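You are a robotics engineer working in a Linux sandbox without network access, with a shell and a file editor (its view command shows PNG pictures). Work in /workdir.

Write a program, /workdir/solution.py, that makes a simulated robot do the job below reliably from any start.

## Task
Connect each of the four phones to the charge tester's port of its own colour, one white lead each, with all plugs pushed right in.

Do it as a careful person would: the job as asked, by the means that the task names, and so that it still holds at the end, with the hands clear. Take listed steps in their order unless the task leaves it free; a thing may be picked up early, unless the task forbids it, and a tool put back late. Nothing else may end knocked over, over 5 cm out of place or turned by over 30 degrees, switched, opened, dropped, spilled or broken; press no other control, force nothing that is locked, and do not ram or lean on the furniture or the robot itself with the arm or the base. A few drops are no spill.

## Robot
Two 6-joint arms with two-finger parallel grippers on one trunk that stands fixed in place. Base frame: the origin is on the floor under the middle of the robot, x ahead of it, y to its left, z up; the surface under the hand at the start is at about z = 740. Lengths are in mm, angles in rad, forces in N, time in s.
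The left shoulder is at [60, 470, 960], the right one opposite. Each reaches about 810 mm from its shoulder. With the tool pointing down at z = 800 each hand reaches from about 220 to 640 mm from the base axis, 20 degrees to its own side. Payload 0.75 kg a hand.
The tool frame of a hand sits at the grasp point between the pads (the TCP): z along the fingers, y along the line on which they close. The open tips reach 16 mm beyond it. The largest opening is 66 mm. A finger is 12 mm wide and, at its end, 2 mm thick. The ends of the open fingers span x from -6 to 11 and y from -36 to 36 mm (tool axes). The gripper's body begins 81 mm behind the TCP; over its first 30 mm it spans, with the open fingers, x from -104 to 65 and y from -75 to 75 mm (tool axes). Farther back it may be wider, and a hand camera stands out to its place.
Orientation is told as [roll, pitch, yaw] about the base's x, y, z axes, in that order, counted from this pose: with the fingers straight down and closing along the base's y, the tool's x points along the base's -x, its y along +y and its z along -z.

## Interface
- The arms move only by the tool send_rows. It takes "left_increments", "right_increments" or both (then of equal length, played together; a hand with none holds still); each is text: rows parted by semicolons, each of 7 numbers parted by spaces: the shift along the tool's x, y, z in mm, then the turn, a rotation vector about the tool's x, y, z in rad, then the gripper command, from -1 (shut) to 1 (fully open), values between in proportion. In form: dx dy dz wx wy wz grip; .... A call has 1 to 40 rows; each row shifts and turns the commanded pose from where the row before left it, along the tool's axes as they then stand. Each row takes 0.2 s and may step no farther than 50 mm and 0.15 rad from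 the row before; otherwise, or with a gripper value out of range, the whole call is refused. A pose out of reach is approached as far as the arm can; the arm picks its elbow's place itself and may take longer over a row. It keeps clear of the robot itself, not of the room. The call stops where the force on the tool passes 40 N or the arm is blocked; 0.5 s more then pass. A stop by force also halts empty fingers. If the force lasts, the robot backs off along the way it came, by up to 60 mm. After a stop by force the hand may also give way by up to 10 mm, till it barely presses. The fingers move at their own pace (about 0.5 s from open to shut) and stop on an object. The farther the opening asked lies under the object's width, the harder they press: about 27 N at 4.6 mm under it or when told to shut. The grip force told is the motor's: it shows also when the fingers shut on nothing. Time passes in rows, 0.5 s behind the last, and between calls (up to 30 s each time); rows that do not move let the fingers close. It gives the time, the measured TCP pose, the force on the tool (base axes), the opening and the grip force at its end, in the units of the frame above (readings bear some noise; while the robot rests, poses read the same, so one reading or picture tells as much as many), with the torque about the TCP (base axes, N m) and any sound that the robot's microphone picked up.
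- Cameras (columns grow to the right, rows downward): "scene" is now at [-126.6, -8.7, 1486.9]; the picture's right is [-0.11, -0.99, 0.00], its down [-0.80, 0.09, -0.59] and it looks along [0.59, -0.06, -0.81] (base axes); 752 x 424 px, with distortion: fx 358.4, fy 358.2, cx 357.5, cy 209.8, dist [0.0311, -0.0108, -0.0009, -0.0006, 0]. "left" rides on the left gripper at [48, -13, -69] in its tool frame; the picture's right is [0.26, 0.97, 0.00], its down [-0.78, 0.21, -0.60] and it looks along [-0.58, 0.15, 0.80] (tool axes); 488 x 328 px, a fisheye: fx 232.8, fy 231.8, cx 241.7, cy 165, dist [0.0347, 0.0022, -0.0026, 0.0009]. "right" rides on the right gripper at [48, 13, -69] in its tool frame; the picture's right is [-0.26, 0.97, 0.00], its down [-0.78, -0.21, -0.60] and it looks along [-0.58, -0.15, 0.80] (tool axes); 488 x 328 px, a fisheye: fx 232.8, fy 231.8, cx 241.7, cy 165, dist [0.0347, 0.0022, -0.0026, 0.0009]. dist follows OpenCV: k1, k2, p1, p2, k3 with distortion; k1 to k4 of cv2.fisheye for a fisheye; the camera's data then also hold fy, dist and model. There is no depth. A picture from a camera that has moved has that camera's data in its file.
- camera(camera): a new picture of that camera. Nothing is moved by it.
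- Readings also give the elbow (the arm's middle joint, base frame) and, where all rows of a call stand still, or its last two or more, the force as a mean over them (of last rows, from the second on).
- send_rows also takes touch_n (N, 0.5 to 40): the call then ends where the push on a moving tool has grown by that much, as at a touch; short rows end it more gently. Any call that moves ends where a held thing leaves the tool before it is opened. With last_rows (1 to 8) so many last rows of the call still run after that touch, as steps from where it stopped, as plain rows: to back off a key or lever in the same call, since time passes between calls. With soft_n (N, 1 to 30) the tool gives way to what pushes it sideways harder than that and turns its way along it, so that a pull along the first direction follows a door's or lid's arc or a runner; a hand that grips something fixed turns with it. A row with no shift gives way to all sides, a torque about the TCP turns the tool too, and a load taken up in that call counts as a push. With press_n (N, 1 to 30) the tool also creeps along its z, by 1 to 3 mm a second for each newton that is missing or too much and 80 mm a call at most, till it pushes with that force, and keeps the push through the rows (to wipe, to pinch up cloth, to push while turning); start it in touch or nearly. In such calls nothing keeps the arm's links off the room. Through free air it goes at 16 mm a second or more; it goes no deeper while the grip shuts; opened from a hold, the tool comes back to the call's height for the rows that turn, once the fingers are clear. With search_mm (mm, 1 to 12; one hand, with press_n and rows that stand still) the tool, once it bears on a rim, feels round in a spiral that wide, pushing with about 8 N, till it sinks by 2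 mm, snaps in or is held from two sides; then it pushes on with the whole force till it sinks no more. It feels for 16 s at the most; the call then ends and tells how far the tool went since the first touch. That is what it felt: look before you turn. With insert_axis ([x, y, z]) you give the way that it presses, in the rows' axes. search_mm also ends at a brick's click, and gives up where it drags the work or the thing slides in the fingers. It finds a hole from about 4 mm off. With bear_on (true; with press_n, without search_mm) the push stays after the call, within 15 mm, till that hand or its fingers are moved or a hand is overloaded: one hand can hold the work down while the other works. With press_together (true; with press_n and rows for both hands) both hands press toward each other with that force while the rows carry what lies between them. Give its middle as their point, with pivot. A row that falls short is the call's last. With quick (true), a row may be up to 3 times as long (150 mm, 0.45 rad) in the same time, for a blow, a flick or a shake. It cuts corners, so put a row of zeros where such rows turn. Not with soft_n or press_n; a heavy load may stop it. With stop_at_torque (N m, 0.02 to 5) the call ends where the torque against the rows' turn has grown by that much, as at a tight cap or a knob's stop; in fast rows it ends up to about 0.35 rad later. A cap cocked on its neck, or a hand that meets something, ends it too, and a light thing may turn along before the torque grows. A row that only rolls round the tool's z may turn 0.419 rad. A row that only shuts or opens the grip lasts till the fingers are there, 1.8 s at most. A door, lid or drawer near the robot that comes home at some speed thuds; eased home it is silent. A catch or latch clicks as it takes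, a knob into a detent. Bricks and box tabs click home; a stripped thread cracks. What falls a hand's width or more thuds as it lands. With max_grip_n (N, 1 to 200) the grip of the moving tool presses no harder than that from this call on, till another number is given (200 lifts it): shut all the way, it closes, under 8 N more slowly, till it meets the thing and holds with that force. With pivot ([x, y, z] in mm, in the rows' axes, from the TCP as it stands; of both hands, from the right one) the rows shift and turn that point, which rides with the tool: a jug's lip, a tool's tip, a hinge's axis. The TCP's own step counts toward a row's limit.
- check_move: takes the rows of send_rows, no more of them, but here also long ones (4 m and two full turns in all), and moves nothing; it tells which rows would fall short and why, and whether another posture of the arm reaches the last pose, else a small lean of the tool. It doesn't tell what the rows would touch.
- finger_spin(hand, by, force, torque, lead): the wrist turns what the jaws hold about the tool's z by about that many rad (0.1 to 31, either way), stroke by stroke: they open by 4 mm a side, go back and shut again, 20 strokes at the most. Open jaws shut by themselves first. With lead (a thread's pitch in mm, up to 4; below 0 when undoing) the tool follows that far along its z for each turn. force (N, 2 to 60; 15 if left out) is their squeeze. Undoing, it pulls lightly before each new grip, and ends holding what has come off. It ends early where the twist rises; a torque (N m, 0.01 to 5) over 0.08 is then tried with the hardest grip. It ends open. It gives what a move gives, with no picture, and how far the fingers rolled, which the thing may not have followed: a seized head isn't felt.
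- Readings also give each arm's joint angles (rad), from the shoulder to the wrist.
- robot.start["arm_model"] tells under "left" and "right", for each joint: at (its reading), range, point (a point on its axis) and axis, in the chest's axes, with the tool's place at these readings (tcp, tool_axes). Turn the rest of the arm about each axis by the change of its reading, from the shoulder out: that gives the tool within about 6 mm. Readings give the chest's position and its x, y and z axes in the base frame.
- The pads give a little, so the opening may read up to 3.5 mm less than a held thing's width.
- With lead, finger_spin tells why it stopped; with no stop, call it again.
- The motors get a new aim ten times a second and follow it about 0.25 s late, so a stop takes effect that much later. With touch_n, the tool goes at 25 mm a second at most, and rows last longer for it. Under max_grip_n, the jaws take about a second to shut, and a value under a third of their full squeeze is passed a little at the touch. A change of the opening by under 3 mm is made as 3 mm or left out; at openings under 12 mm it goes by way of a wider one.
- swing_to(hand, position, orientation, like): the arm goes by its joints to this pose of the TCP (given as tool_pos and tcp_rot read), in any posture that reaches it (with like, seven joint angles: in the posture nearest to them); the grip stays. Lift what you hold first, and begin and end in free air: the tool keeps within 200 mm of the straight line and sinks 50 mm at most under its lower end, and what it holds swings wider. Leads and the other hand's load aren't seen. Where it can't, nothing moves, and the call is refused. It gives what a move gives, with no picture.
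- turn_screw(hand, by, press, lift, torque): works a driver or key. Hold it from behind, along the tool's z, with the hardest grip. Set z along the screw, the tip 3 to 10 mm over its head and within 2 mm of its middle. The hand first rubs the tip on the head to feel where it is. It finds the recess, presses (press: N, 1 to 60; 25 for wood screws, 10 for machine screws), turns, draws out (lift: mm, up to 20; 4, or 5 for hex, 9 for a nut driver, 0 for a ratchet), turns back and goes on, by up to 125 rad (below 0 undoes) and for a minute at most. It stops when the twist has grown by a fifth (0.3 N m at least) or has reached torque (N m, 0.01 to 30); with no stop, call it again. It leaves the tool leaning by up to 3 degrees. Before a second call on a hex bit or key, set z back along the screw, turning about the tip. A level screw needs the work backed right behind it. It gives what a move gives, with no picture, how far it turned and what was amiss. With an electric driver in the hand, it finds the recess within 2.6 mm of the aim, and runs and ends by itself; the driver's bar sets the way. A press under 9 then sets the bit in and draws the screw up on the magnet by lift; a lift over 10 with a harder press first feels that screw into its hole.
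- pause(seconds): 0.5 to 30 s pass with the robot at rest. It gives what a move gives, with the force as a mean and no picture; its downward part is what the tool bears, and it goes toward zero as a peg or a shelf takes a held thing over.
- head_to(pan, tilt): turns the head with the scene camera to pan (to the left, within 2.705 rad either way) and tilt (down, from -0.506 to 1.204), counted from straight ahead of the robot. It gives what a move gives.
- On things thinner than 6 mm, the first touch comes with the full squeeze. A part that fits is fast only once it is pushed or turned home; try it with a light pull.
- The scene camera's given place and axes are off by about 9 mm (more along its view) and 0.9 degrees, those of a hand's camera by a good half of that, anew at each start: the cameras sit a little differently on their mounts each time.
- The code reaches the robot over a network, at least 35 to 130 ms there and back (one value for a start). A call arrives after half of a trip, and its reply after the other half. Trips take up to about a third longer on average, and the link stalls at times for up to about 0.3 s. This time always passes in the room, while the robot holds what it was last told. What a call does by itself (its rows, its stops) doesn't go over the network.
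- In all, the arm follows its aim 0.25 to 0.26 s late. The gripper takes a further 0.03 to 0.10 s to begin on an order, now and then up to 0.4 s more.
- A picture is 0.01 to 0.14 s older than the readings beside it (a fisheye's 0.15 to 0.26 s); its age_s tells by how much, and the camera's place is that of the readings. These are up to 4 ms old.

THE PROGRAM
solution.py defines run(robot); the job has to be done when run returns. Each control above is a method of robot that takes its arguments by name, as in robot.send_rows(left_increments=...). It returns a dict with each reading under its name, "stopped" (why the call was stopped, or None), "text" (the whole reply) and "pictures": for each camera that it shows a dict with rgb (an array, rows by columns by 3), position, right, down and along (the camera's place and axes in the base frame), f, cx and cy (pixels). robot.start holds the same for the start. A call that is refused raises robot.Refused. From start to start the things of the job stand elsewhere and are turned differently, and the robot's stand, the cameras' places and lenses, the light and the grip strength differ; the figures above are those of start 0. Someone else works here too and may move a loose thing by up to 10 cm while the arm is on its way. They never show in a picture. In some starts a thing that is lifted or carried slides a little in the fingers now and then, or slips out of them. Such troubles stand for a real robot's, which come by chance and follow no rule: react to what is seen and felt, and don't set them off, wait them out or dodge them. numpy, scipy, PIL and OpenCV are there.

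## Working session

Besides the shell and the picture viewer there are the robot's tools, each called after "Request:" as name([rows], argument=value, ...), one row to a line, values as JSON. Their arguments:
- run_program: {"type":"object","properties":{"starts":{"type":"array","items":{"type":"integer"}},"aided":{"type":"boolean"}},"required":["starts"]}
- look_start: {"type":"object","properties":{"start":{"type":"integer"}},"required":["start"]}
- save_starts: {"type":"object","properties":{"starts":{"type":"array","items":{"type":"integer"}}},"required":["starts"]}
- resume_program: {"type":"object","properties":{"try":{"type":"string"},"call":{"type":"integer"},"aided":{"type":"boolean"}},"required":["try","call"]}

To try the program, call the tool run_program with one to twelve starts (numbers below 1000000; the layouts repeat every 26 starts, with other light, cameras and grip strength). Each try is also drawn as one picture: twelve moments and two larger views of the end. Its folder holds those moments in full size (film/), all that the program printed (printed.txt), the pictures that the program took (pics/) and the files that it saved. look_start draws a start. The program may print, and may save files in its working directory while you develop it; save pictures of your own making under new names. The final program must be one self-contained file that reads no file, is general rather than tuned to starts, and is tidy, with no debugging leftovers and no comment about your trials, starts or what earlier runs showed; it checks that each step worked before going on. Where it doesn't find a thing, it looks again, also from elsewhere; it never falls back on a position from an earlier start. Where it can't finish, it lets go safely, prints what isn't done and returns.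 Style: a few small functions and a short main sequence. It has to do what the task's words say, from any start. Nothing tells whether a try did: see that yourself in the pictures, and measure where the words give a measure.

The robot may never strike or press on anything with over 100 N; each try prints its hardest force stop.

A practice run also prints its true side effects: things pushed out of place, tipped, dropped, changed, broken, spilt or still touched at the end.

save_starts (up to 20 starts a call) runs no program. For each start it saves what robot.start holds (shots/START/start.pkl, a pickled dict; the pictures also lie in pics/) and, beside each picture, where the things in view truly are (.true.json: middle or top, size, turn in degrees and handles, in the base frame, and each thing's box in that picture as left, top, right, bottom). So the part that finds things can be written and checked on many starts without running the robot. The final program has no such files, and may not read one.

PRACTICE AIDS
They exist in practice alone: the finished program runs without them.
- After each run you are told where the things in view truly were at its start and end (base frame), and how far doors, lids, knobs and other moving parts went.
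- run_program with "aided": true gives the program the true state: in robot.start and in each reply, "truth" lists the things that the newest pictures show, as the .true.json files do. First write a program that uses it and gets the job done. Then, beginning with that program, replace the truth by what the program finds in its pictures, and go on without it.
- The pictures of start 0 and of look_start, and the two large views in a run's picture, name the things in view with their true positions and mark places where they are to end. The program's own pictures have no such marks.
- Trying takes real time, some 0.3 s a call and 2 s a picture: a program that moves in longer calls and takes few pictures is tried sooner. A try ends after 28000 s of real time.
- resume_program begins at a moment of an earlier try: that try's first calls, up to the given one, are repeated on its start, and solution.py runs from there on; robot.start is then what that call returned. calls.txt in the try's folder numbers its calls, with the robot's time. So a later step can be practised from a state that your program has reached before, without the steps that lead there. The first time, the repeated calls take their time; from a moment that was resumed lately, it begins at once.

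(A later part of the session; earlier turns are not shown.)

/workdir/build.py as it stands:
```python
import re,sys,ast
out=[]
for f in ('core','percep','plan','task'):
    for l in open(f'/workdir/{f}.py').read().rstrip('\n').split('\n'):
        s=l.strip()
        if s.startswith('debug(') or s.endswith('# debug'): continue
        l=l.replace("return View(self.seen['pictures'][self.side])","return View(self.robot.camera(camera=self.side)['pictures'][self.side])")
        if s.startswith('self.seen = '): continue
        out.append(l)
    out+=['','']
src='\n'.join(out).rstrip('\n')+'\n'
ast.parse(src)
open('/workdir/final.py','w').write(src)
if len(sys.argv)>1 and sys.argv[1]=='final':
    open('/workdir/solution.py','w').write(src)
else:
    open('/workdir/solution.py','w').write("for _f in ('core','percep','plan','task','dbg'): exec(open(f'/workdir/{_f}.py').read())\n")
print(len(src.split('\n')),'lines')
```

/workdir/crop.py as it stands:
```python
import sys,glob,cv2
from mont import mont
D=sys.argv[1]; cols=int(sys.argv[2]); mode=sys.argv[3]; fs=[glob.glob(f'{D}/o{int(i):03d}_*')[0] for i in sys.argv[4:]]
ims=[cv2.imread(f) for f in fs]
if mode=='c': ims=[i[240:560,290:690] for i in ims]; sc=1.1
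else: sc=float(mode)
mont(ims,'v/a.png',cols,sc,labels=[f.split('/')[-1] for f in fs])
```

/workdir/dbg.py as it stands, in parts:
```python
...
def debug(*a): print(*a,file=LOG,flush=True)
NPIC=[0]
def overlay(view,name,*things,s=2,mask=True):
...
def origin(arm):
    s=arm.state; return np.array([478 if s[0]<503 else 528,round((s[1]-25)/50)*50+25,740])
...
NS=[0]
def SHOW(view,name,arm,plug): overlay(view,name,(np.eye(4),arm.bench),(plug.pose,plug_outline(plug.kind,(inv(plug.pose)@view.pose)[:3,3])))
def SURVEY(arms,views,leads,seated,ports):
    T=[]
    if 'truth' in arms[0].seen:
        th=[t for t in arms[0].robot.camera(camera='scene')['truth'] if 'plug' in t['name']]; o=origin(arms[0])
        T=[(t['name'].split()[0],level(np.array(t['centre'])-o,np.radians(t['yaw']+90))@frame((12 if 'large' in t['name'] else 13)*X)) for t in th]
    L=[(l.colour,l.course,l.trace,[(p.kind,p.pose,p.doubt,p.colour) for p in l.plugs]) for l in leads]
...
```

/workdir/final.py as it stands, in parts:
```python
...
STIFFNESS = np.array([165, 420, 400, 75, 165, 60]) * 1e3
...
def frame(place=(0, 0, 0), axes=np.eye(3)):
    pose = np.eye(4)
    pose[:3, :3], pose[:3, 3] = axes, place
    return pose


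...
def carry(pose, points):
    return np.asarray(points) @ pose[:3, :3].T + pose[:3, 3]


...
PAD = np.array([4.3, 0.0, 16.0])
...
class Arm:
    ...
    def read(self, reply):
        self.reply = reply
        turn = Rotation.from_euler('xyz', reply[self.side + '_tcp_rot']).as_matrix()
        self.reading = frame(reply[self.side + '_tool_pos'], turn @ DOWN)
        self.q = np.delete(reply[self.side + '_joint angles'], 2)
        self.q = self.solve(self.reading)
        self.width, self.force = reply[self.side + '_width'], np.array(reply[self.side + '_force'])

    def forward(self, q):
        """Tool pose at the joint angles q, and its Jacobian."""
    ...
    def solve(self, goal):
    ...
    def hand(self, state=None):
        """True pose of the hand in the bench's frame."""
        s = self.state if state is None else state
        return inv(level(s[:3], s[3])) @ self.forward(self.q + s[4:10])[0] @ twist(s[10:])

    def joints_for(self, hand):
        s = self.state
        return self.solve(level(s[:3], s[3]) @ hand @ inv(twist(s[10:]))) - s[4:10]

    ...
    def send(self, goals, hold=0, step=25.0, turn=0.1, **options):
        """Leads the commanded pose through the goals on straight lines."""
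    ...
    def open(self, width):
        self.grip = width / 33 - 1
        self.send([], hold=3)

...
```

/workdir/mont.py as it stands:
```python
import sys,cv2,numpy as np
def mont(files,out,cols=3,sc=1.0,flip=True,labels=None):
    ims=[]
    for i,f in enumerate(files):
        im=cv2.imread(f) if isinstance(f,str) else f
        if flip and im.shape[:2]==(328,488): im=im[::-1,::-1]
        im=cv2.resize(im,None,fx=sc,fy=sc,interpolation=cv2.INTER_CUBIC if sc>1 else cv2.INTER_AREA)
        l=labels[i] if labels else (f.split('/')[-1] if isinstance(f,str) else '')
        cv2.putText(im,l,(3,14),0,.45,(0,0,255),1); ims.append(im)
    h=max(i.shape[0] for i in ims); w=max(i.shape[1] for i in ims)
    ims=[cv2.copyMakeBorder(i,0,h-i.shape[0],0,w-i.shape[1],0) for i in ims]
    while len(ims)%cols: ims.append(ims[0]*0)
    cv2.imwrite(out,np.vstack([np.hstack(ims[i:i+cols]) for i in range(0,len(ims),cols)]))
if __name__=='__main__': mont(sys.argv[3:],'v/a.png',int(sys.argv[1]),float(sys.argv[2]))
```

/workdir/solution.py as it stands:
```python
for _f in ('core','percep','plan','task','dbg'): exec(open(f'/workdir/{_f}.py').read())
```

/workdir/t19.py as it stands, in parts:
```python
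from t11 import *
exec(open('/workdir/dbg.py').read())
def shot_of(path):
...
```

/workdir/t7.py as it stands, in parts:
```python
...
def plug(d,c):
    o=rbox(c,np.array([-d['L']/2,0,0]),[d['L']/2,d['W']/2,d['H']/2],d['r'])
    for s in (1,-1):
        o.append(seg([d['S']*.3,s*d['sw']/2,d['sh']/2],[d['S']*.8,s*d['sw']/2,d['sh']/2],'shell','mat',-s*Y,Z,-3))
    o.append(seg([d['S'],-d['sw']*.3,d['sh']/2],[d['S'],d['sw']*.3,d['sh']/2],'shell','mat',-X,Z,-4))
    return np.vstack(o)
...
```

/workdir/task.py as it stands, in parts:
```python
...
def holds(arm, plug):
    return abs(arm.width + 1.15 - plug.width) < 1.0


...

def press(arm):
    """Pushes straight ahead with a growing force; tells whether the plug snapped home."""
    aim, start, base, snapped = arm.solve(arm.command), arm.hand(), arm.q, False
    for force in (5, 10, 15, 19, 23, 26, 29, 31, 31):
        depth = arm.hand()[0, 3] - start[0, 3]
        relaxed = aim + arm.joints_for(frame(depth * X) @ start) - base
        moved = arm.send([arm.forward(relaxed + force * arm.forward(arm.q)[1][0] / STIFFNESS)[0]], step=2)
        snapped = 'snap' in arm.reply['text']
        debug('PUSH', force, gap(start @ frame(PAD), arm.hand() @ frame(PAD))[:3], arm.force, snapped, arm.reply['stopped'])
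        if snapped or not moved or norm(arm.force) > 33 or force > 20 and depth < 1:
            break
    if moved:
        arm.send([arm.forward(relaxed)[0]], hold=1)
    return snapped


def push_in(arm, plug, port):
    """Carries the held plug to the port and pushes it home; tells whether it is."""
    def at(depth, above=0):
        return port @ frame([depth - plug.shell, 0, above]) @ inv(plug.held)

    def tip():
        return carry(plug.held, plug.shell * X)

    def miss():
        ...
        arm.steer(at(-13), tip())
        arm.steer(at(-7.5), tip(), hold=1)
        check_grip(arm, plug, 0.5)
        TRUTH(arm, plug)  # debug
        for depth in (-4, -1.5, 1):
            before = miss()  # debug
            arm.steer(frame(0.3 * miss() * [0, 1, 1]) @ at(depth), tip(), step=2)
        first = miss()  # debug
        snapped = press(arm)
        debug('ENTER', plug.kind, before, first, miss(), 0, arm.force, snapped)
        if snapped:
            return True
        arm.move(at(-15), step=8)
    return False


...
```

```bash
cd /workdir && n=$(grep -n "grip left 0.57 0.04" runs/015_start3/dbg.txt | head -1 | cut -d: -f1); sed -n "$((n-2)),$((n+75))p" runs/015_start3/dbg.txt | grep -v "look" | cut -c1-150; python crop.py runs/015_start2 4 c 34 35 36 37 40 41 43 45
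```

```text
SURVEY 1 1 [(None, 2, 4, [[-159, -178], [-132, -275]]), (None, 2, 4, [[-137, 191], [-149, 291]]), ('green', 3, 5, [[-79, 10]]), (None, 2, 5, [[-68, 57
=== order ['green', 'blue', 'yellow', 'red'] blocking [] next green small pic 6
grip left 0.57 0.04
refit small 0.79 [ 0.15  0.76 -0.05  0.81  1.26 -0.23] [-67.99  13.99   3.84   0.65   1.64  12.55]
steer [ 0.57  1.22 -2.43] [ 0.6  -0.07  0.02] [  1.   0.  26. -13. -11.   7.] [ -0.  13.  42. -16. -45.  23.] [ 2.2 -1.6  1.3]
refit small 0.68 [ 0.6   0.05 -0.21  0.49 -0.23  0.24] [-67.42  14.17   3.61   1.17   1.47  12.79]
steer [ 1.24 -2.08  1.05] [-0.51  0.01  0.05] [ -0.   4.  13.  -8. -11.   5.] [ -1.  33. -20.  -7.  -1.   7.] [-2.5  3.2  2.9]
steer [ 0.46 -0.02  1.22] [0.   0.13 0.16] [-1.  6.  5. -4. -4.  1.] [ -2.   4. -13.   5.  -0.  -3.] [-2.8  3.4  1.8]
closed 10.8 12
refit small 0.62 [ 0.04 -0.   -0.05 -0.04 -0.6  -0.18] [-67.32  14.06   3.53   1.19   0.89  12.6 ]
refit small 0.47 [ 0.93  0.03 -0.15 -0.31  0.17  0.14] [-29.77 152.13  32.53  -0.61   0.38   0.36]
steer [ 1.61  0.46 -0.58] [ 0.22 -0.06 -0.01] [ -3.  15. -10. -15.   1.   4.] [-13.  25. -31.  -3.   2. -22.] [-3.7  2.8  1.9]
steer [-1.3   1.87 -0.24] [0.16 0.37 0.28] [-4. 12. -7. -5.  6. -2.] [-10.  14. -26.  12.   5. -26.] [-4.1  5.4  1.4]
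refit small 0.47 [ 0.31  0.07 -0.02 -0.14 -0.77  0.08] [-13.06 150.87  28.84  -0.33  -1.13  -0.2 ]
TRUE left small [ 1.94 -0.08 -0.41] 0.8 pitch -1.1 91 [764.0, 774.0]
steer [-0.35  0.57  0.39] [-0.08 -0.13 -0.07] [ -4.   9.  -0. -12.   2.   4.] [ -9.   4. -21.  54.  17. -58.] [-4.7  4.5  1.6]
steer [ 0.13 -0.44  0.45] [-0.12 -0.11 -0.04] [ -4.   8.   0. -14.  -1.   7.] [-4.  1. -2. -2. -4. -3.] [-4.5  5.2  2.1]
steer [ 0.25 -1.47  0.02] [-0.2  -0.21 -0.09] [ -3.  10.  -0. -21.  -5.  14.] [-4.  3. -7.  2. -2. -6.] [-4.9  4.7  1.7]
PUSH 5 [ 1.66  0.67 -0.25] [-7.   0.8  2.6] False None
PUSH 10 [ 1.76  0.55 -0.35] [-13.3   3.4   3.1] False None
PUSH 15 [ 1.86  0.33 -0.45] [-17.9   1.3   2.9] False None
PUSH 19 [ 1.87  0.36 -0.55] [-21.2   2.8   5. ] False None
PUSH 23 [ 1.95  0.21 -0.54] [-25.8   1.8   5.7] False None
PUSH 26 [ 1.97 -0.02 -0.73] [-28.1  -0.5   3.7] False None
PUSH 29 [ 2.08 -0.11 -0.83] [-30.4   2.8   4.9] False None
PUSH 31 [ 2.07  0.03 -0.84] [-36.2   6.4   5.9] False None
ENTER small [-1.63  0.08 -0.57] [ 0.75  1.49 -0.19] [ 2.83  1.33 -0.89] 0 [-6.   1.9  3.9] False
refit small 0.45 [ 0.04  0.1  -0.21 -0.1   0.57  0.18] [-32.59 152.21  31.64  -0.35   0.76   0.18]
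steer [-2.69  1.08 -2.24] [0.41 0.08 0.12] [ -1.  13.  -3. -17.   3.  13.] [-16.  27. -35. -13.  -1. -12.] [-1.2  1.   1.3]
steer [ 1.01 -0.35  1.15] [-0.01  0.1   0.34] [ -1.  14. -12.  -7.  11.   6.] [ -4.  11. -13.   4.   7. -10.] [-4.8  4.3  2. ]
refit small 0.45 [ 0.06  0.06  0.03 -0.09 -0.78  0.12] [-15.34 153.23  27.91  -0.11  -0.87  -0.24]
TRUE left small [ 1.66  0.28 -0.29] -0.2 pitch -0.9 91 [764.0, 773.0]
steer [ 0.26  0.22 -0.17] [ 0.16  0.21 -0.31] [ -3.  14. -14.   2.  11. -10.] [ -9.   8. -30.  51.  16. -56.] [-4.9  4.2  1.4]
steer [ 0.99  0.09 -0.55] [-0.02 -0.05 -0.01] [ -5.  17. -16.   1.  10. -10.] [ -6.   4. -11.  15.   2. -26.] [-5.   3.8  2.1]
steer [0.67 0.16 1.14] [-0.06 -0.14  0.08] [ -5.  15. -16.  -1.  10.  -7.] [ -5.   7. -12.   5.   0. -11.] [-4.3  4.1  2. ]
PUSH 5 [2.45 1.41 0.19] [-7.7  4.9  1.6] False None
PUSH 10 [3.45 1.15 0.21] [-12.5   3.6   0.7] False None
PUSH 15 [5.21 0.93 0.14] [-17.3   1.2   3.8] False None
PUSH 19 [9.38 0.71 0.29] [-20.3   3.5   2. ] True None
ENTER small [-2.49 -0.13  0.51] [ 0.33 -0.2  -0.99] [ 9.44  0.56 -0.65] 0 [-5.2  4.9  1.8] True
DONE
SURVEY 2 2 [('green', 1, 1, []), (None, 2, 3, [[-158, -179], [-132, -275]]), (None, 3, 5, [[-69, 57], [-110, -19]]), (None, 2, 5, [[-137, 191], [-149,
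=== order ['blue', 'yellow', 'red'] blocking [] next blue small pic 13
grip right 0.17 0.22
refit small 0.85 [-0.12  0.26 -0.42 -0.15  1.23 -1.07] [-121.35 -272.04    3.74   -0.27    1.5    14.83]
steer [2.81 1.31 0.4 ] [ 0.16 -0.65 -0.21] [ -2.  19. -10. -15.  -4.  18.] [  2.  59.  -2. -27. -42.  50.] [-3.2 -1.9  2.1]
steer [-0.3   0.43  0.18] [-0.13  0.1   0.35] [ -0.  19. -11. -15.  -0.  13.] [  2.   1.  -3. -10.  -9.  14.] [-2.5 -2.   1.9]
refit small 0.79 [ 0.33  0.06 -0.11 -0.63  0.34  0.17] [-121.05 -271.9     3.62   -0.94    1.75   15.  ]
steer [-1.02 -0.63 -0.5 ] [0.03 0.08 0.1 ] [ -1.  19.  -7. -12.  -3.   8.] [  2.  28.  -2.  -7. -25.  -0.] [-0.9 -0.9  1.5]
closed 10.8 12
refit small 0.34 [-0.73 -0.01 -0.5  -0.11 -0.18  0.07] [-121.88 -271.48    3.25   -1.07    1.52   15.07]
refit small 0.34 [ 0.34  0.09 -0.65 -0.1  -0.2   0.22] [ -33.52 -242.72   32.44    0.29   -0.01    0.55]
steer [-2.6  -0.73 -0.89] [-0.07  0.42 -0.11] [ -5.  15. -12.  -9.   6.   9.] [-15.  37. -56.  -2.  21.  -6.] [-5.5 -2.2  0.6]
steer [ 0.34 -0.33  0.48] [ 0.23 -0.32  0.17] [-7. 11. -5. -7. -4.  4.] [ -5.  11. -19.   6.  15.  -9.] [-5.8 -2.   0.4]
refit small 0.36 [-0.01  0.05 -0.25 -0.03  0.6   0.15] [ -14.87 -244.54   28.49   -0.25    0.94    0.03]
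TRUE right small [ 0.14  0.45 -0.3 ] 0.0 pitch 0.9 91 [764.0, 773.0]
steer [ 1.7  -0.54  0.25] [ 0.07 -0.43  0.06] [ -9.  11.  -4. -11. -13.   4.] [ -3.   1.   1.  -7. -19.   4.] [-3.6 -1.5  2.6]
steer [-0.69 -0.12 -0.01] [-0.22  0.14  0.06] [ -7.  11.  -4. -14.  -8.   6.] [ -4.   5. -10.  -2.  -3.  -3.] [-5.4 -1.7  0.9]
steer [0.68 0.18 0.75] [-0.05  0.26 -0.08] [ -8.  13. -13. -11.   3.   4.] [ -1.   5. -12.  -2.  10.  -2.] [-6.7 -2.5  2. ]
PUSH 5 [1.05 0.09 0.1 ] [-9.2 -1.4  2.1] False None
```

View /workdir/v/a.png

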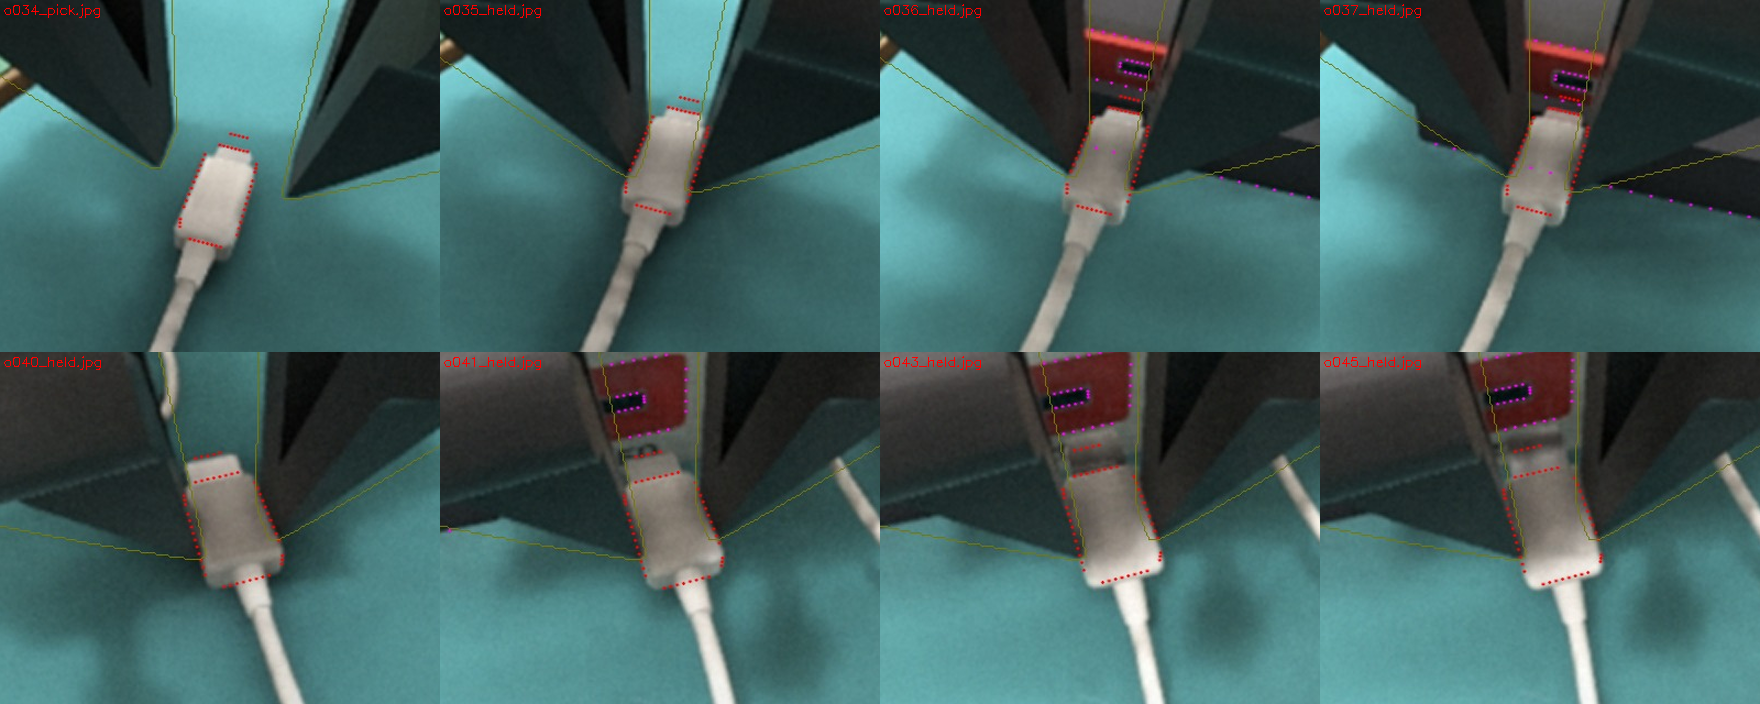

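```bash
cd /workdir && cat >> t30.py <<'E'
for kind in ('large','small'):
    R=[r for r in rows if r[1]==kind]
    for a,b in ((1,2),(1,3),(0,2)):
        print(kind,a,b,'ok',np.sort([r[4][b][1][0]-r[4][a][1][0] for r in R if r[5] and len(r[4])>b])[:6],'bad',np.array([r[4][b][1][0]-r[4][a][1][0] for r in R if not r[5] and len(r[4])>b]))
E
python t30.py 014 015 | tail -6
python - <<'E'
import re
s=open('/workdir/task.py').read()
a=s.index('def press(arm):'); b=s.index('def push_in')
s=s[:a]+'''def press(arm, plug, patient=False):
    """Pushes straight ahead with a growing force while the plug advances; tells whether it snapped home."""
    aim, start, base, depths = arm.solve(arm.command), arm.hand(), arm.q, [0]
    for force in (5, 10, 15, 19, 23, 26, 29, 31, 31):
        relaxed = aim + arm.joints_for(frame(depths[-1] * X) @ start) - base
        moved = arm.send([arm.forward(relaxed + force * arm.forward(arm.q)[1][0] / STIFFNESS)[0]], step=2)
        snapped, way = 'snap' in arm.reply['text'], carry(arm.hand(), PAD) - carry(start, PAD)
        debug('PUSH', force, way, arm.force, snapped, arm.reply['stopped'])
        depths.append(way[0])
        stalled = not patient and force == 19 and depths[-1] - depths[-3] < 0.8
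        astray = way[0] > plug.shell + 4 or norm(way[1:]) > 3.5 or not holds(arm, plug)
        if snapped or stalled or astray or not moved or norm(arm.force) > 33:
            break
    if moved:
        arm.send([arm.forward(relaxed)[0]], hold=1)
    return snapped


'''+s[b:]
s=s.replace("snapped = press(arm)","snapped = press(arm, plug)").replace("            press(arm)\n","            press(arm, plug, patient=True)\n")
open('/workdir/task.py','w').write(s)
d=open('/workdir/dbg.py').read()
d=d.replace("def SHOW(view,name,arm,plug): overlay(","""def SHOW(view,name,arm,plug):
    th=[t for t in arm.seen.get('truth',[]) if t['name']==plug.kind+' plug']; t=None
    if th:
        t=dict(min(th,key=lambda t:norm(t['centre']-origin(arm)-plug.middle))); t['c']=t['centre']-origin(arm)
    pickle.dump(dict(shot=view.shot,pose=view.pose,mask=view.mask,kind=plug.kind,plug=plug.pose,hand=arm.hand(),name=name,truth=t,side=arm.side,width=arm.width),open(f'c{NPIC[0]+1:03d}.pkl','wb'))
    overlay(""")
open('/workdir/dbg.py','w').write(d)
E
python build.py
```

```text
large 1 2 ok [0.6 0.8 0.9 0.9 0.9 1. ] bad [0.8 0.7 1.8]
large 1 3 ok [1.4 1.6 1.7 1.8 1.9 1.9] bad [0.7 1.  3.5]
large 0 2 ok [2.1 2.1 2.2 2.4 2.5 2.5] bad [1.9 0.6 2.1]
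small 1 2 ok [0.5 0.6 0.7 0.9 0.9 1. ] bad [0.1 0.2 0.1]
small 1 3 ok [1.5 2.  2.1 2.2 2.3 2.3] bad [0.2 0.3 0.1]
small 0 2 ok [1.3 1.9 1.9 1.9 2.  2. ] bad [0.3 0.8 0.2]
984 lines
```

Request:
run_program(starts=[27,30,33,36], aided=true)

```text
start 27: the program ran to its end; ended at 490 s after 432 calls; force stops 0; side effects: none; picture: runs/016_start27/film.png
truly, at the start (base frame, mm): charging lead middle [359.0, 244.0, 742.0]; small plug middle [469.0, 256.0, 744.0], turned -111.0 degrees; large plug middle [435.0, 162.0, 744.0], turned -111.0 degrees; charging lead middle [308.0, 74.0, 743.0]; small plug middle [417.0, 98.0, 744.0], turned -102.0 degrees; large plug middle [392.0, 2.0, 744.0], turned -105.0 degrees; charging lead middle [310.0, 49.0, 742.0]; small plug middle [375.0, -39.0, 744.0], turned -117.0 degrees; large plug middle [423.0, 49.0, 744.0], turned -115.0 degrees; charging lead middle [281.0, -209.0, 742.0]; small plug middle [390.0, -191.0, 744.0], turned -54.0 degrees; large plug middle [333.0, -109.0, 744.0], turned -54.0 degrees; green phone middle [596.0, 128.0, 769.0], turned -90.0 degrees; red phone middle [596.0, 220.0, 769.0], turned -90.0 degrees; yellow phone middle [596.0, -178.0, 769.0], turned -90.0 degrees; coin motor middle [376.0, -417.0, 753.0], turned -90.0 degrees
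truly, at the end (base frame, mm): charging lead middle [423.0, 133.0, 755.0]; small plug middle [515.0, 221.0, 769.0], turned -90.0 degrees; large plug middle [516.0, 44.0, 772.0], turned -90.0 degrees; charging lead middle [423.0, 39.0, 755.0]; small plug middle [515.0, 128.0, 769.0], turned -90.0 degrees; large plug middle [516.0, -48.0, 772.0], turned -90.0 degrees; charging lead middle [423.0, -88.0, 754.0]; small plug middle [515.0, -179.0, 769.0], turned -90.0 degrees; large plug middle [515.0, -2.0, 772.0], turned -89.0 degrees; charging lead middle [423.0, -182.0, 755.0]; small plug middle [515.0, -271.0, 769.0], turned -90.0 degrees; large plug middle [516.0, -94.0, 772.0], turned -90.0 degrees; coin motor middle [376.0, -417.0, 753.0], turned -90.0 degrees; grilled earpiece middle [376.0, -459.0, 753.0], turned -90.0 degrees; phone main board middle [458.0, -435.0, 753.0], turned -90.0 degrees; headphone module middle [376.0, -501.0, 753.0], turned -90.0 degrees
All four phones are connected.

start 30: the program ran to its end; ended at 1240 s after 947 calls; force stops 1, the hardest at 46 N; side effects: none; picture: runs/016_start30/film.png
truly, at the start (base frame, mm): charging lead middle [282.0, 255.0, 742.0]; small plug middle [393.0, 259.0, 744.0], turned -115.0 degrees; large plug middle [352.0, 168.0, 744.0], turned -115.0 degrees; charging lead middle [270.0, 63.0, 742.0]; small plug middle [380.0, 78.0, 744.0], turned -109.0 degrees; large plug middle [349.0, -17.0, 744.0], turned -109.0 degrees; charging lead middle [338.0, -93.0, 742.0]; small plug middle [435.0, -146.0, 744.0], turned -90.0 degrees; large plug middle [440.0, -46.0, 744.0], turned -92.0 degrees; charging lead middle [247.0, -192.0, 743.0]; small plug middle [351.0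, -235.0, 744.0], turned -85.0 degrees; large plug middle [342.0, -127.0, 745.0], turned -82.0 degrees; green phone middle [546.0, 128.0, 769.0], turned -90.0 degrees; red phone middle [546.0, 220.0, 769.0], turned -90.0 degrees; yellow phone middle [546.0, -178.0, 769.0], turned -90.0 degrees; blue phone middle [546.0, -270.0, 769.0], turned -90.0 degrees
truly, at the end (base frame, mm): charging lead middle [373.0, 133.0, 757.0]; small plug middle [465.0, 220.0, 769.0], turned -90.0 degrees; large plug middle [466.0, 44.0, 772.0], turned -90.0 degrees; charging lead middle [347.0, 72.0, 748.0]; small plug middle [465.0, 129.0, 769.0], turned -90.0 degrees; large plug middle [414.0, -25.0, 744.0], turned -104.0 degrees; charging lead middle [308.0, -104.0, 742.0]; small plug middle [434.0, -145.0, 744.0], turned -94.0 degrees; large plug middle [375.0, -71.0, 744.0], turned -107.0 degrees; charging lead middle [242.0, -196.0, 742.0]; small plug middle [351.0, -235.0, 744.0], turned -86.0 degrees; large plug middle [331.0, -133.0, 745.0], turned -84.0 degrees; coin motor middle [326.0, -417.0, 753.0], turned -90.0 degrees; grilled earpiece middle [326.0, -459.0, 753.0], turned -90.0 degrees; phone main board middle [408.0, -435.0, 753.0], turned -90.0 degrees; red phone middle [546.0, 220.0, 769.0], turned -90.0 degrees
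Not connected: yellow, green, blue

start 33: the program ran to its end; ended at 461 s after 404 calls; force stops 0; side effects: none; picture: runs/016_start33/film.png
truly, at the start (base frame, mm): charging lead middle [351.0, 281.0, 742.0]; small plug middle [452.0, 327.0, 744.0], turned -92.0 degrees; large plug middle [449.0, 227.0, 744.0], turned -92.0 degrees; charging lead middle [303.0, 96.0, 742.0]; small plug middle [404.0, 141.0, 744.0], turned -93.0 degrees; large plug middle [401.0, 41.0, 744.0], turned -93.0 degrees; charging lead middle [320.0, -32.0, 742.0]; small plug middle [397.0, -112.0, 744.0], turned -110.0 degrees; large plug middle [431.0, -18.0, 744.0], turned -110.0 degrees; charging lead middle [351.0, -210.0, 742.0]; small plug middle [426.0, -291.0, 744.0], turned -111.0 degrees; large plug middle [462.0, -198.0, 744.0], turned -111.0 degrees; green phone middle [596.0, 178.0, 769.0], turned -90.0 degrees; red phone middle [596.0, 270.0, 769.0], turned -90.0 degrees; yellow phone middle [596.0, -128.0, 769.0], turned -90.0 degrees
truly, at the end (base frame, mm): charging lead middle [423.0, 182.0, 756.0]; small plug middle [515.0, 270.0, 769.0], turned -90.0 degrees; large plug middle [516.0, 94.0, 772.0], turned -90.0 degrees; charging lead middle [423.0, 90.0, 754.0]; small plug middle [515.0, 178.0, 769.0], turned -90.0 degrees; large plug middle [516.0, 2.0, 772.0], turned -90.0 degrees; charging lead middle [423.0, -40.0, 755.0]; small plug middle [515.0, -129.0, 769.0], turned -90.0 degrees; large plug middle [516.0, 48.0, 772.0], turned -90.0 degrees; charging lead middle [423.0, -133.0, 755.0]; small plug middle [515.0, -221.0, 769.0], turned -90.0 degrees; large plug middle [516.0, -44.0, 772.0], turned -90.0 degrees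; coin motor middle [376.0, -367.0, 753.0], turned -90.0 degrees; grilled earpiece middle [376.0, -409.0, 753.0], turned -90.0 degrees; headphone module middle [376.0, -451.0, 753.0], turned -90.0 degrees; phone main board middle [458.0, -385.0, 753.0], turned -90.0 degrees
All four phones are connected.

start 36: the program ran to its end; ended at 459 s after 417 calls; force stops 0; side effects: none; picture: runs/016_start36/film.png
truly, at the start (base frame, mm): charging lead middle [350.0, 93.0, 742.0]; small plug middle [437.0, 161.0, 744.0], turned -78.0 degrees; large plug middle [458.0, 63.0, 744.0], turned -79.0 degrees; charging lead middle [312.0, 68.0, 743.0]; small plug middle [412.0, 115.0, 744.0], turned -94.0 degrees; large plug middle [410.0, 12.0, 744.0], turned -89.0 degrees; charging lead middle [298.0, -64.0, 742.0]; small plug middle [374.0, -146.0, 744.0], turned -119.0 degrees; large plug middle [404.0, -65.0, 744.0], turned -117.0 degrees; charging lead middle [341.0, -346.0, 742.0]; small plug middle [457.0, -345.0, 744.0], turned -58.0 degrees; large plug middle [405.0, -260.0, 744.0], turned -58.0 degrees; yellow phone middle [596.0, -178.0, 769.0], turned -90.0 degrees; blue phone middle [596.0, -270.0, 769.0], turned -90.0 degrees; coin motor middle [376.0, -417.0, 753.0], turned -90.0 degrees; phone main board middle [458.0, -435.0, 753.0], turned -90.0 degrees
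truly, at the end (base frame, mm): charging lead middle [423.0, 130.0, 755.0]; small plug middle [515.0, 221.0, 769.0], turned -90.0 degrees; large plug middle [516.0, 44.0, 772.0], turned -90.0 degrees; charging lead middle [423.0, 40.0, 756.0]; small plug middle [515.0, 128.0, 769.0], turned -90.0 degrees; large plug middle [516.0, -48.0, 772.0], turned -90.0 degrees; charging lead middle [423.0, -91.0, 757.0]; small plug middle [514.0, -179.0, 769.0], turned -90.0 degrees; large plug middle [516.0, -2.0, 773.0], turned -90.0 degrees; charging lead middle [423.0, -176.0, 755.0]; small plug middle [515.0, -270.0, 769.0], turned -90.0 degrees; large plug middle [516.0, -94.0, 772.0], turned -90.0 degrees; coin motor middle [376.0, -417.0, 753.0], turned -90.0 degrees; grilled earpiece middle [376.0, -459.0, 753.0], turned -90.0 degrees; phone main board middle [458.0, -435.0, 753.0], turned -90.0 degrees; headphone module middle [376.0, -501.0, 753.0], turned -90.0 degrees
All four phones are connected.
```

```bash
cd /workdir && grep -E "^===|^grip|^DONE|^FAILED|^ENTER|^closed|^cable|^TRUE|^clear" runs/016_start30/dbg.txt | cut -c1-150 | head -60; for s in 27 33 36; do echo $s; grep -cE "^FAILED" runs/016_start$s/dbg.txt; grep -E "^ENTER.*False" runs/016_start$s/dbg.txt; done
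```

```text
=== order ['green', 'blue', 'yellow', 'red'] blocking [(2, 'large')] next green large pic 1
clear_place [-37.65 -20.61] -> [-117.54  -50.34] slack 0 [0. 0. 0. 0. 0. 0. 0. 0. 0. 0.]
grip right 0.3 0.25
cable width 2.6 [-2.8 -5.   5.2]
=== order ['blue', 'green', 'red', 'yellow'] blocking [(3, 'large')] next blue large pic 3
clear_place [-32.43 -40.94] -> [-107.75  -43.94] slack 0 [0. 0. 0. 0. 0. 0. 0. 0. 0. 1. 0.]
grip right 0.3 0.25
cable width 2.8 [-7.3 -9.3 11.4]
=== order ['green', 'blue', 'yellow', 'red'] blocking [] next green large pic 5
grip right 0.29 0.25
closed 14.9 16
TRUE right large [1.26 0.37 0.01] -0.1 pitch -0.2 90 [768.0, 777.0]
ENTER large [-1.88 -0.2  -0.23] [ 0.04 -1.5  -0.12] [10.11 -0.35 -0.18] 0 [ 0.  -0.2  1.7] True
DONE
=== order ['green', 'blue', 'yellow', 'red'] blocking [] next green small pic 10
grip left 0.29 0.25
closed 10.9 12
TRUE left small [-0.07 -0.29 -0.21] -0.1 pitch -0.5 91 [765.0, 773.0]
ENTER small [-2.51 -0.83  0.39] [ 0.29 -0.52 -0.02] [7.66 0.89 0.13] 0 [ 0.1 -1.3  1.9] True
DONE
=== order ['red', 'blue', 'yellow'] blocking [] next red small pic 15
grip left 0.17 0.24
closed 10.9 12
TRUE left small [-0.64  0.15  0.58] 0.1 pitch -0.1 91 [764.0, 773.0]
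ENTER small [-1.25  0.14  0.05] [-0.07  0.54 -0.05] [ 6.69  0.73 -0.01] 0 [-2.7  1.6  7.5] True
DONE
=== order ['red', 'blue', 'yellow'] blocking [] next red large pic 20
grip left 0.25 0.23
closed 14.9 16
TRUE left large [-0.13  0.47  0.79] -0.1 pitch -0.0 90 [767.0, 776.0]
ENTER large [-2.08 -0.57  0.2 ] [-0.   -0.47  0.67] [9.09 0.39 0.21] 0 [-2.5  3.3  4.4] True
DONE
=== order ['blue', 'yellow'] blocking [(0, 'large')] next blue large pic 25
clear_place [-136.78 -102.84] -> [-159.    -84.93] slack 8 [0. 0. 0. 0. 0. 0. 0. 2. 0. 0.]
grip right 0.2 0.24
cable width 0.0 [-1.2 -2.4  1.1]
=== order ['blue', 'yellow'] blocking [(0, 'large')] next blue large pic 26
clear_place [-136.37 -102.86] -> [-159.05  -84.7 ] slack 8 [0. 0. 0. 0. 0. 0. 0. 2. 0. 0.]
grip right 0.2 0.24
cable width 0.0 [-1.  -1.9  0.9]
=== order ['blue', 'yellow'] blocking [(0, 'large')] next blue large pic 27
clear_place [-136.75 -102.37] -> [-165.19 -137.37] slack 7 [0. 0. 0. 0. 0. 0. 0. 1. 0. 0.]
grip right 0.1 0.24
cable width 0.0 [-1.3 -3.4  1.5]
=== order ['blue', 'yellow'] blocking [(0, 'large')] next blue large pic 28
clear_place [-137.16 -102.21] -> [-165.31  -85.12] slack 7 [0. 0. 0. 0. 0. 0. 0. 1. 0. 0.]
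grip right 0.2 0.24
cable width 0.0 [ 0.3 -0.9  3.1]
=== order ['blue', 'yellow'] blocking [(0, 'large')] next blue large pic 29
grip right 0.29 0.25
FAILED
=== order ['blue', 'yellow'] blocking [(0, 'large')] next blue large pic 30
clear_place [-137.31 -101.63] -> [-159.6   -84.55] slack 8 [0. 0. 0. 0. 0. 0. 0. 2. 0. 0.]
grip right 0.2 0.24
cable width 0.0 [1.6 0.  4. ]
=== order ['blue', 'yellow'] blocking [(0, 'large')] next blue large pic 31
clear_place [-144.28 -104.78] -> [-155.05  -91.72] slack 7 [3. 0. 0. 0. 0. 0. 0. 2. 0. 0.]
grip right 0.2 0.24
cable width 0.0 [0.8 2.6 1.5]
=== order ['blue', 'yellow'] blocking [(0, 'large')] next blue large pic 32
27
0
33
0
36
0
```

```bash
cd /workdir && grep -E "^SURVEY" runs/016_start30/dbg.txt | cut -c1-190 | head -9; cat sv.py | head -30; python sv.py 3 -300,200 016_start30:0,1,2,3,6,7
```

```text
SURVEY 0 0 [(None, 2, 1, [[-37, -20], [-41, -120]]), (None, 2, 2, [[-128, 8], [-96, 102]]), (None, 2, 2, [[-135, -101], [-125, -209]]), (None, 2, 4, [[-125, 192], [-83, 284]])]
SURVEY 1 0 [(None, 2, 1, [[-136, -103], [-125, -209]]), (None, 2, 2, [[-128, 8], [-96, 102]]), (None, 2, 3, [[-32, -40], [-42, -120]]), (None, 2, 4, [[-125, 193], [-83, 284]])]
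SURVEY 2 0 [(None, 3, 1, [[-102, -45], [-41, -120]]), (None, 2, 2, [[-128, 7], [-96, 102]]), (None, 2, 2, [[-136, -103], [-125, -209]]), (None, 2, 2, [[-125, 192], [-83, 283]])]
SURVEY 3 1 [(None, 2, 2, [[-102, -45], [-41, -120]]), (None, 2, 2, [[-136, -103], [-125, -209]]), ('green', 2, 2, [[-94, 101]]), (None, 2, 3, [[-125, 193], [-83, 283]])]
SURVEY 4 2 [('green', 1, 1, []), (None, 2, 0, [[-136, -103], [-125, -209]]), (None, 2, 1, [[-102, -45], [-41, -119]]), (None, 2, 2, [[-125, 192], [-83, 284]])]
SURVEY 5 3 [('green', 1, 1, []), (None, 2, 1, [[-102, -45], [-41, -120]]), (None, 2, 1, [[-136, -103], [-125, -209]]), ('red', 2, 7, [[-125, 191]])]
SURVEY 6 4 [('red', 1, 1, []), ('green', 1, 1, []), (None, 2, 1, [[-102, -45], [-41, -120]]), (None, 2, 2, [[-136, -102], [-125, -209]])]
SURVEY 7 4 [('red', 1, 1, []), ('green', 1, 1, []), (None, 3, 0, [[-102, -45], [-41, -119]]), (None, 2, 2, [[-136, -102], [-125, -209]])]
SURVEY 8 4 [('red', 1, 1, []), ('green', 1, 1, []), (None, 3, 7, [[-102, -45], [-42, -119]])]
from t23 import *
ims=[];lab=[]; cols=int(sys.argv[1]); y0,y1=map(int,sys.argv[2].split(','))
for a in sys.argv[3:]:
    D,ks=a.split(':')
    for k in ks.split(','):
        vs,T,L,ports=loads('runs/'+D,int(k)); im=np.ascontiguousarray(ortho(vs)[...,::-1].astype(np.uint8))
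        for l,c in zip(L,COL):
            cv2.polylines(im,[px(l[1])],False,c)
            for kind,pose,*_ in l[3]: box(im,pose,16 if kind=='large' else 12,c)
        ims.append(im[:,420-y0:420-y1]); lab.append(D[4:]+' '+k)
mont(ims,'v/a.png',cols,min(1.0,1680/cols/(y0-y1)),labels=lab)Traceback (most recent call last):
  File "/workdir/sv.py", line 11, in <module>
    mont(ims,'v/a.png',cols,min(1.0,1680/cols/(y0-y1)),labels=lab)
    ~~~~^^^^^^^^^^^^^^^^^^^^^^^^^^^^^^^^^^^^^^^^^^^^^^^^^^^^^^^^^^
  File "/workdir/mont.py", line 7, in mont
    im=cv2.resize(im,None,fx=sc,fy=sc,interpolation=cv2.INTER_CUBIC if sc>1 else cv2.INTER_AREA)
cv2.error: OpenCV(4.12.0) /io/opencv/modules/imgproc/src/resize.cpp:4208: error: (-215:Assertion failed) !ssize.empty() in function 'resize'
```

View /workdir/v/a.png

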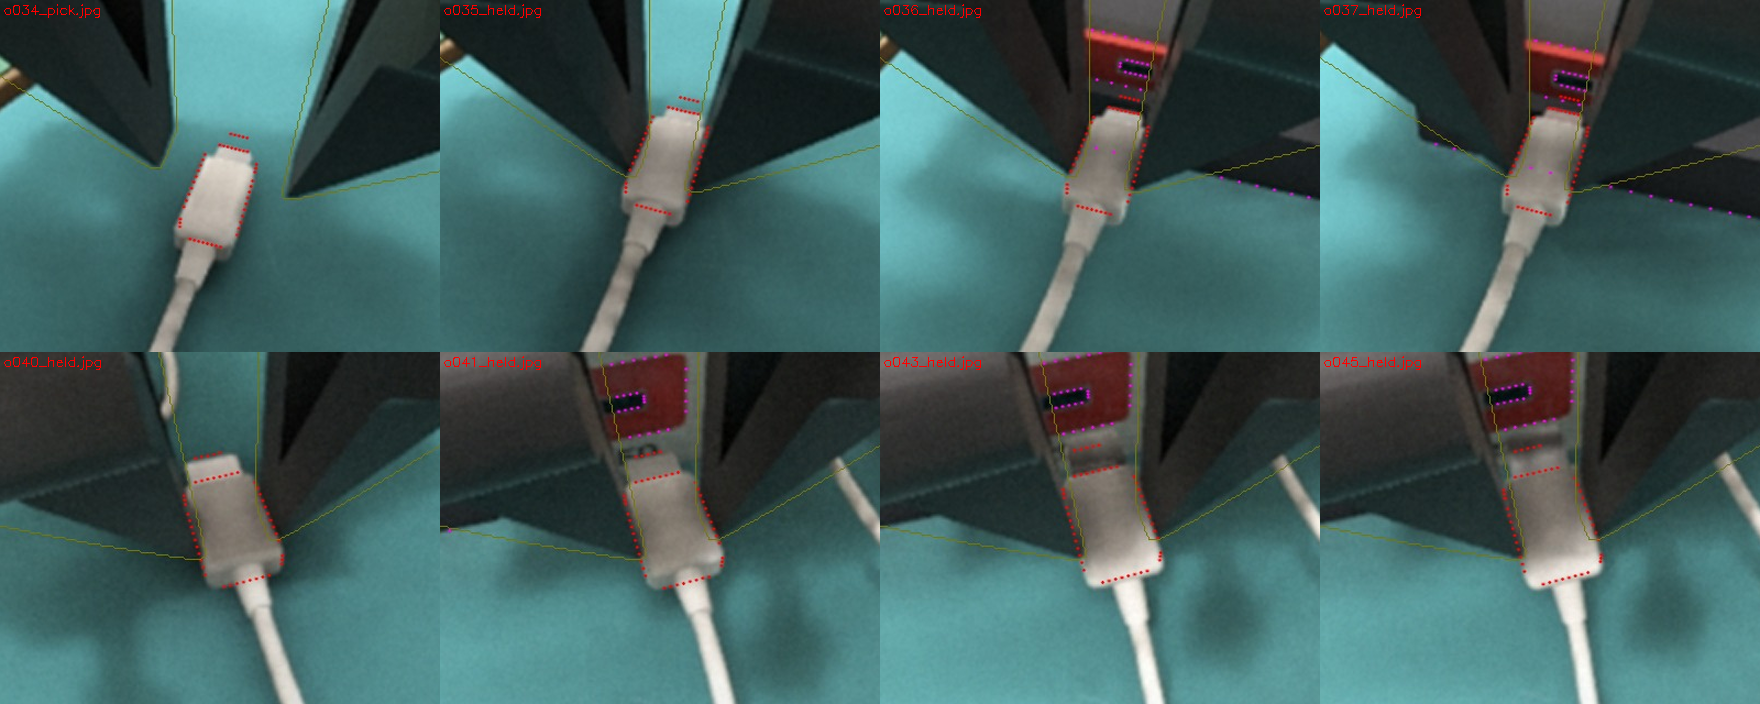

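```bash
cd /workdir && python sv.py 3 250,-300 016_start30:0,1,2,6,7,12 && cp v/a.png v/b.png && python crop.py runs/016_start30 3 0.58 1 2 25 26 29 30
```

```text
(no output)
```

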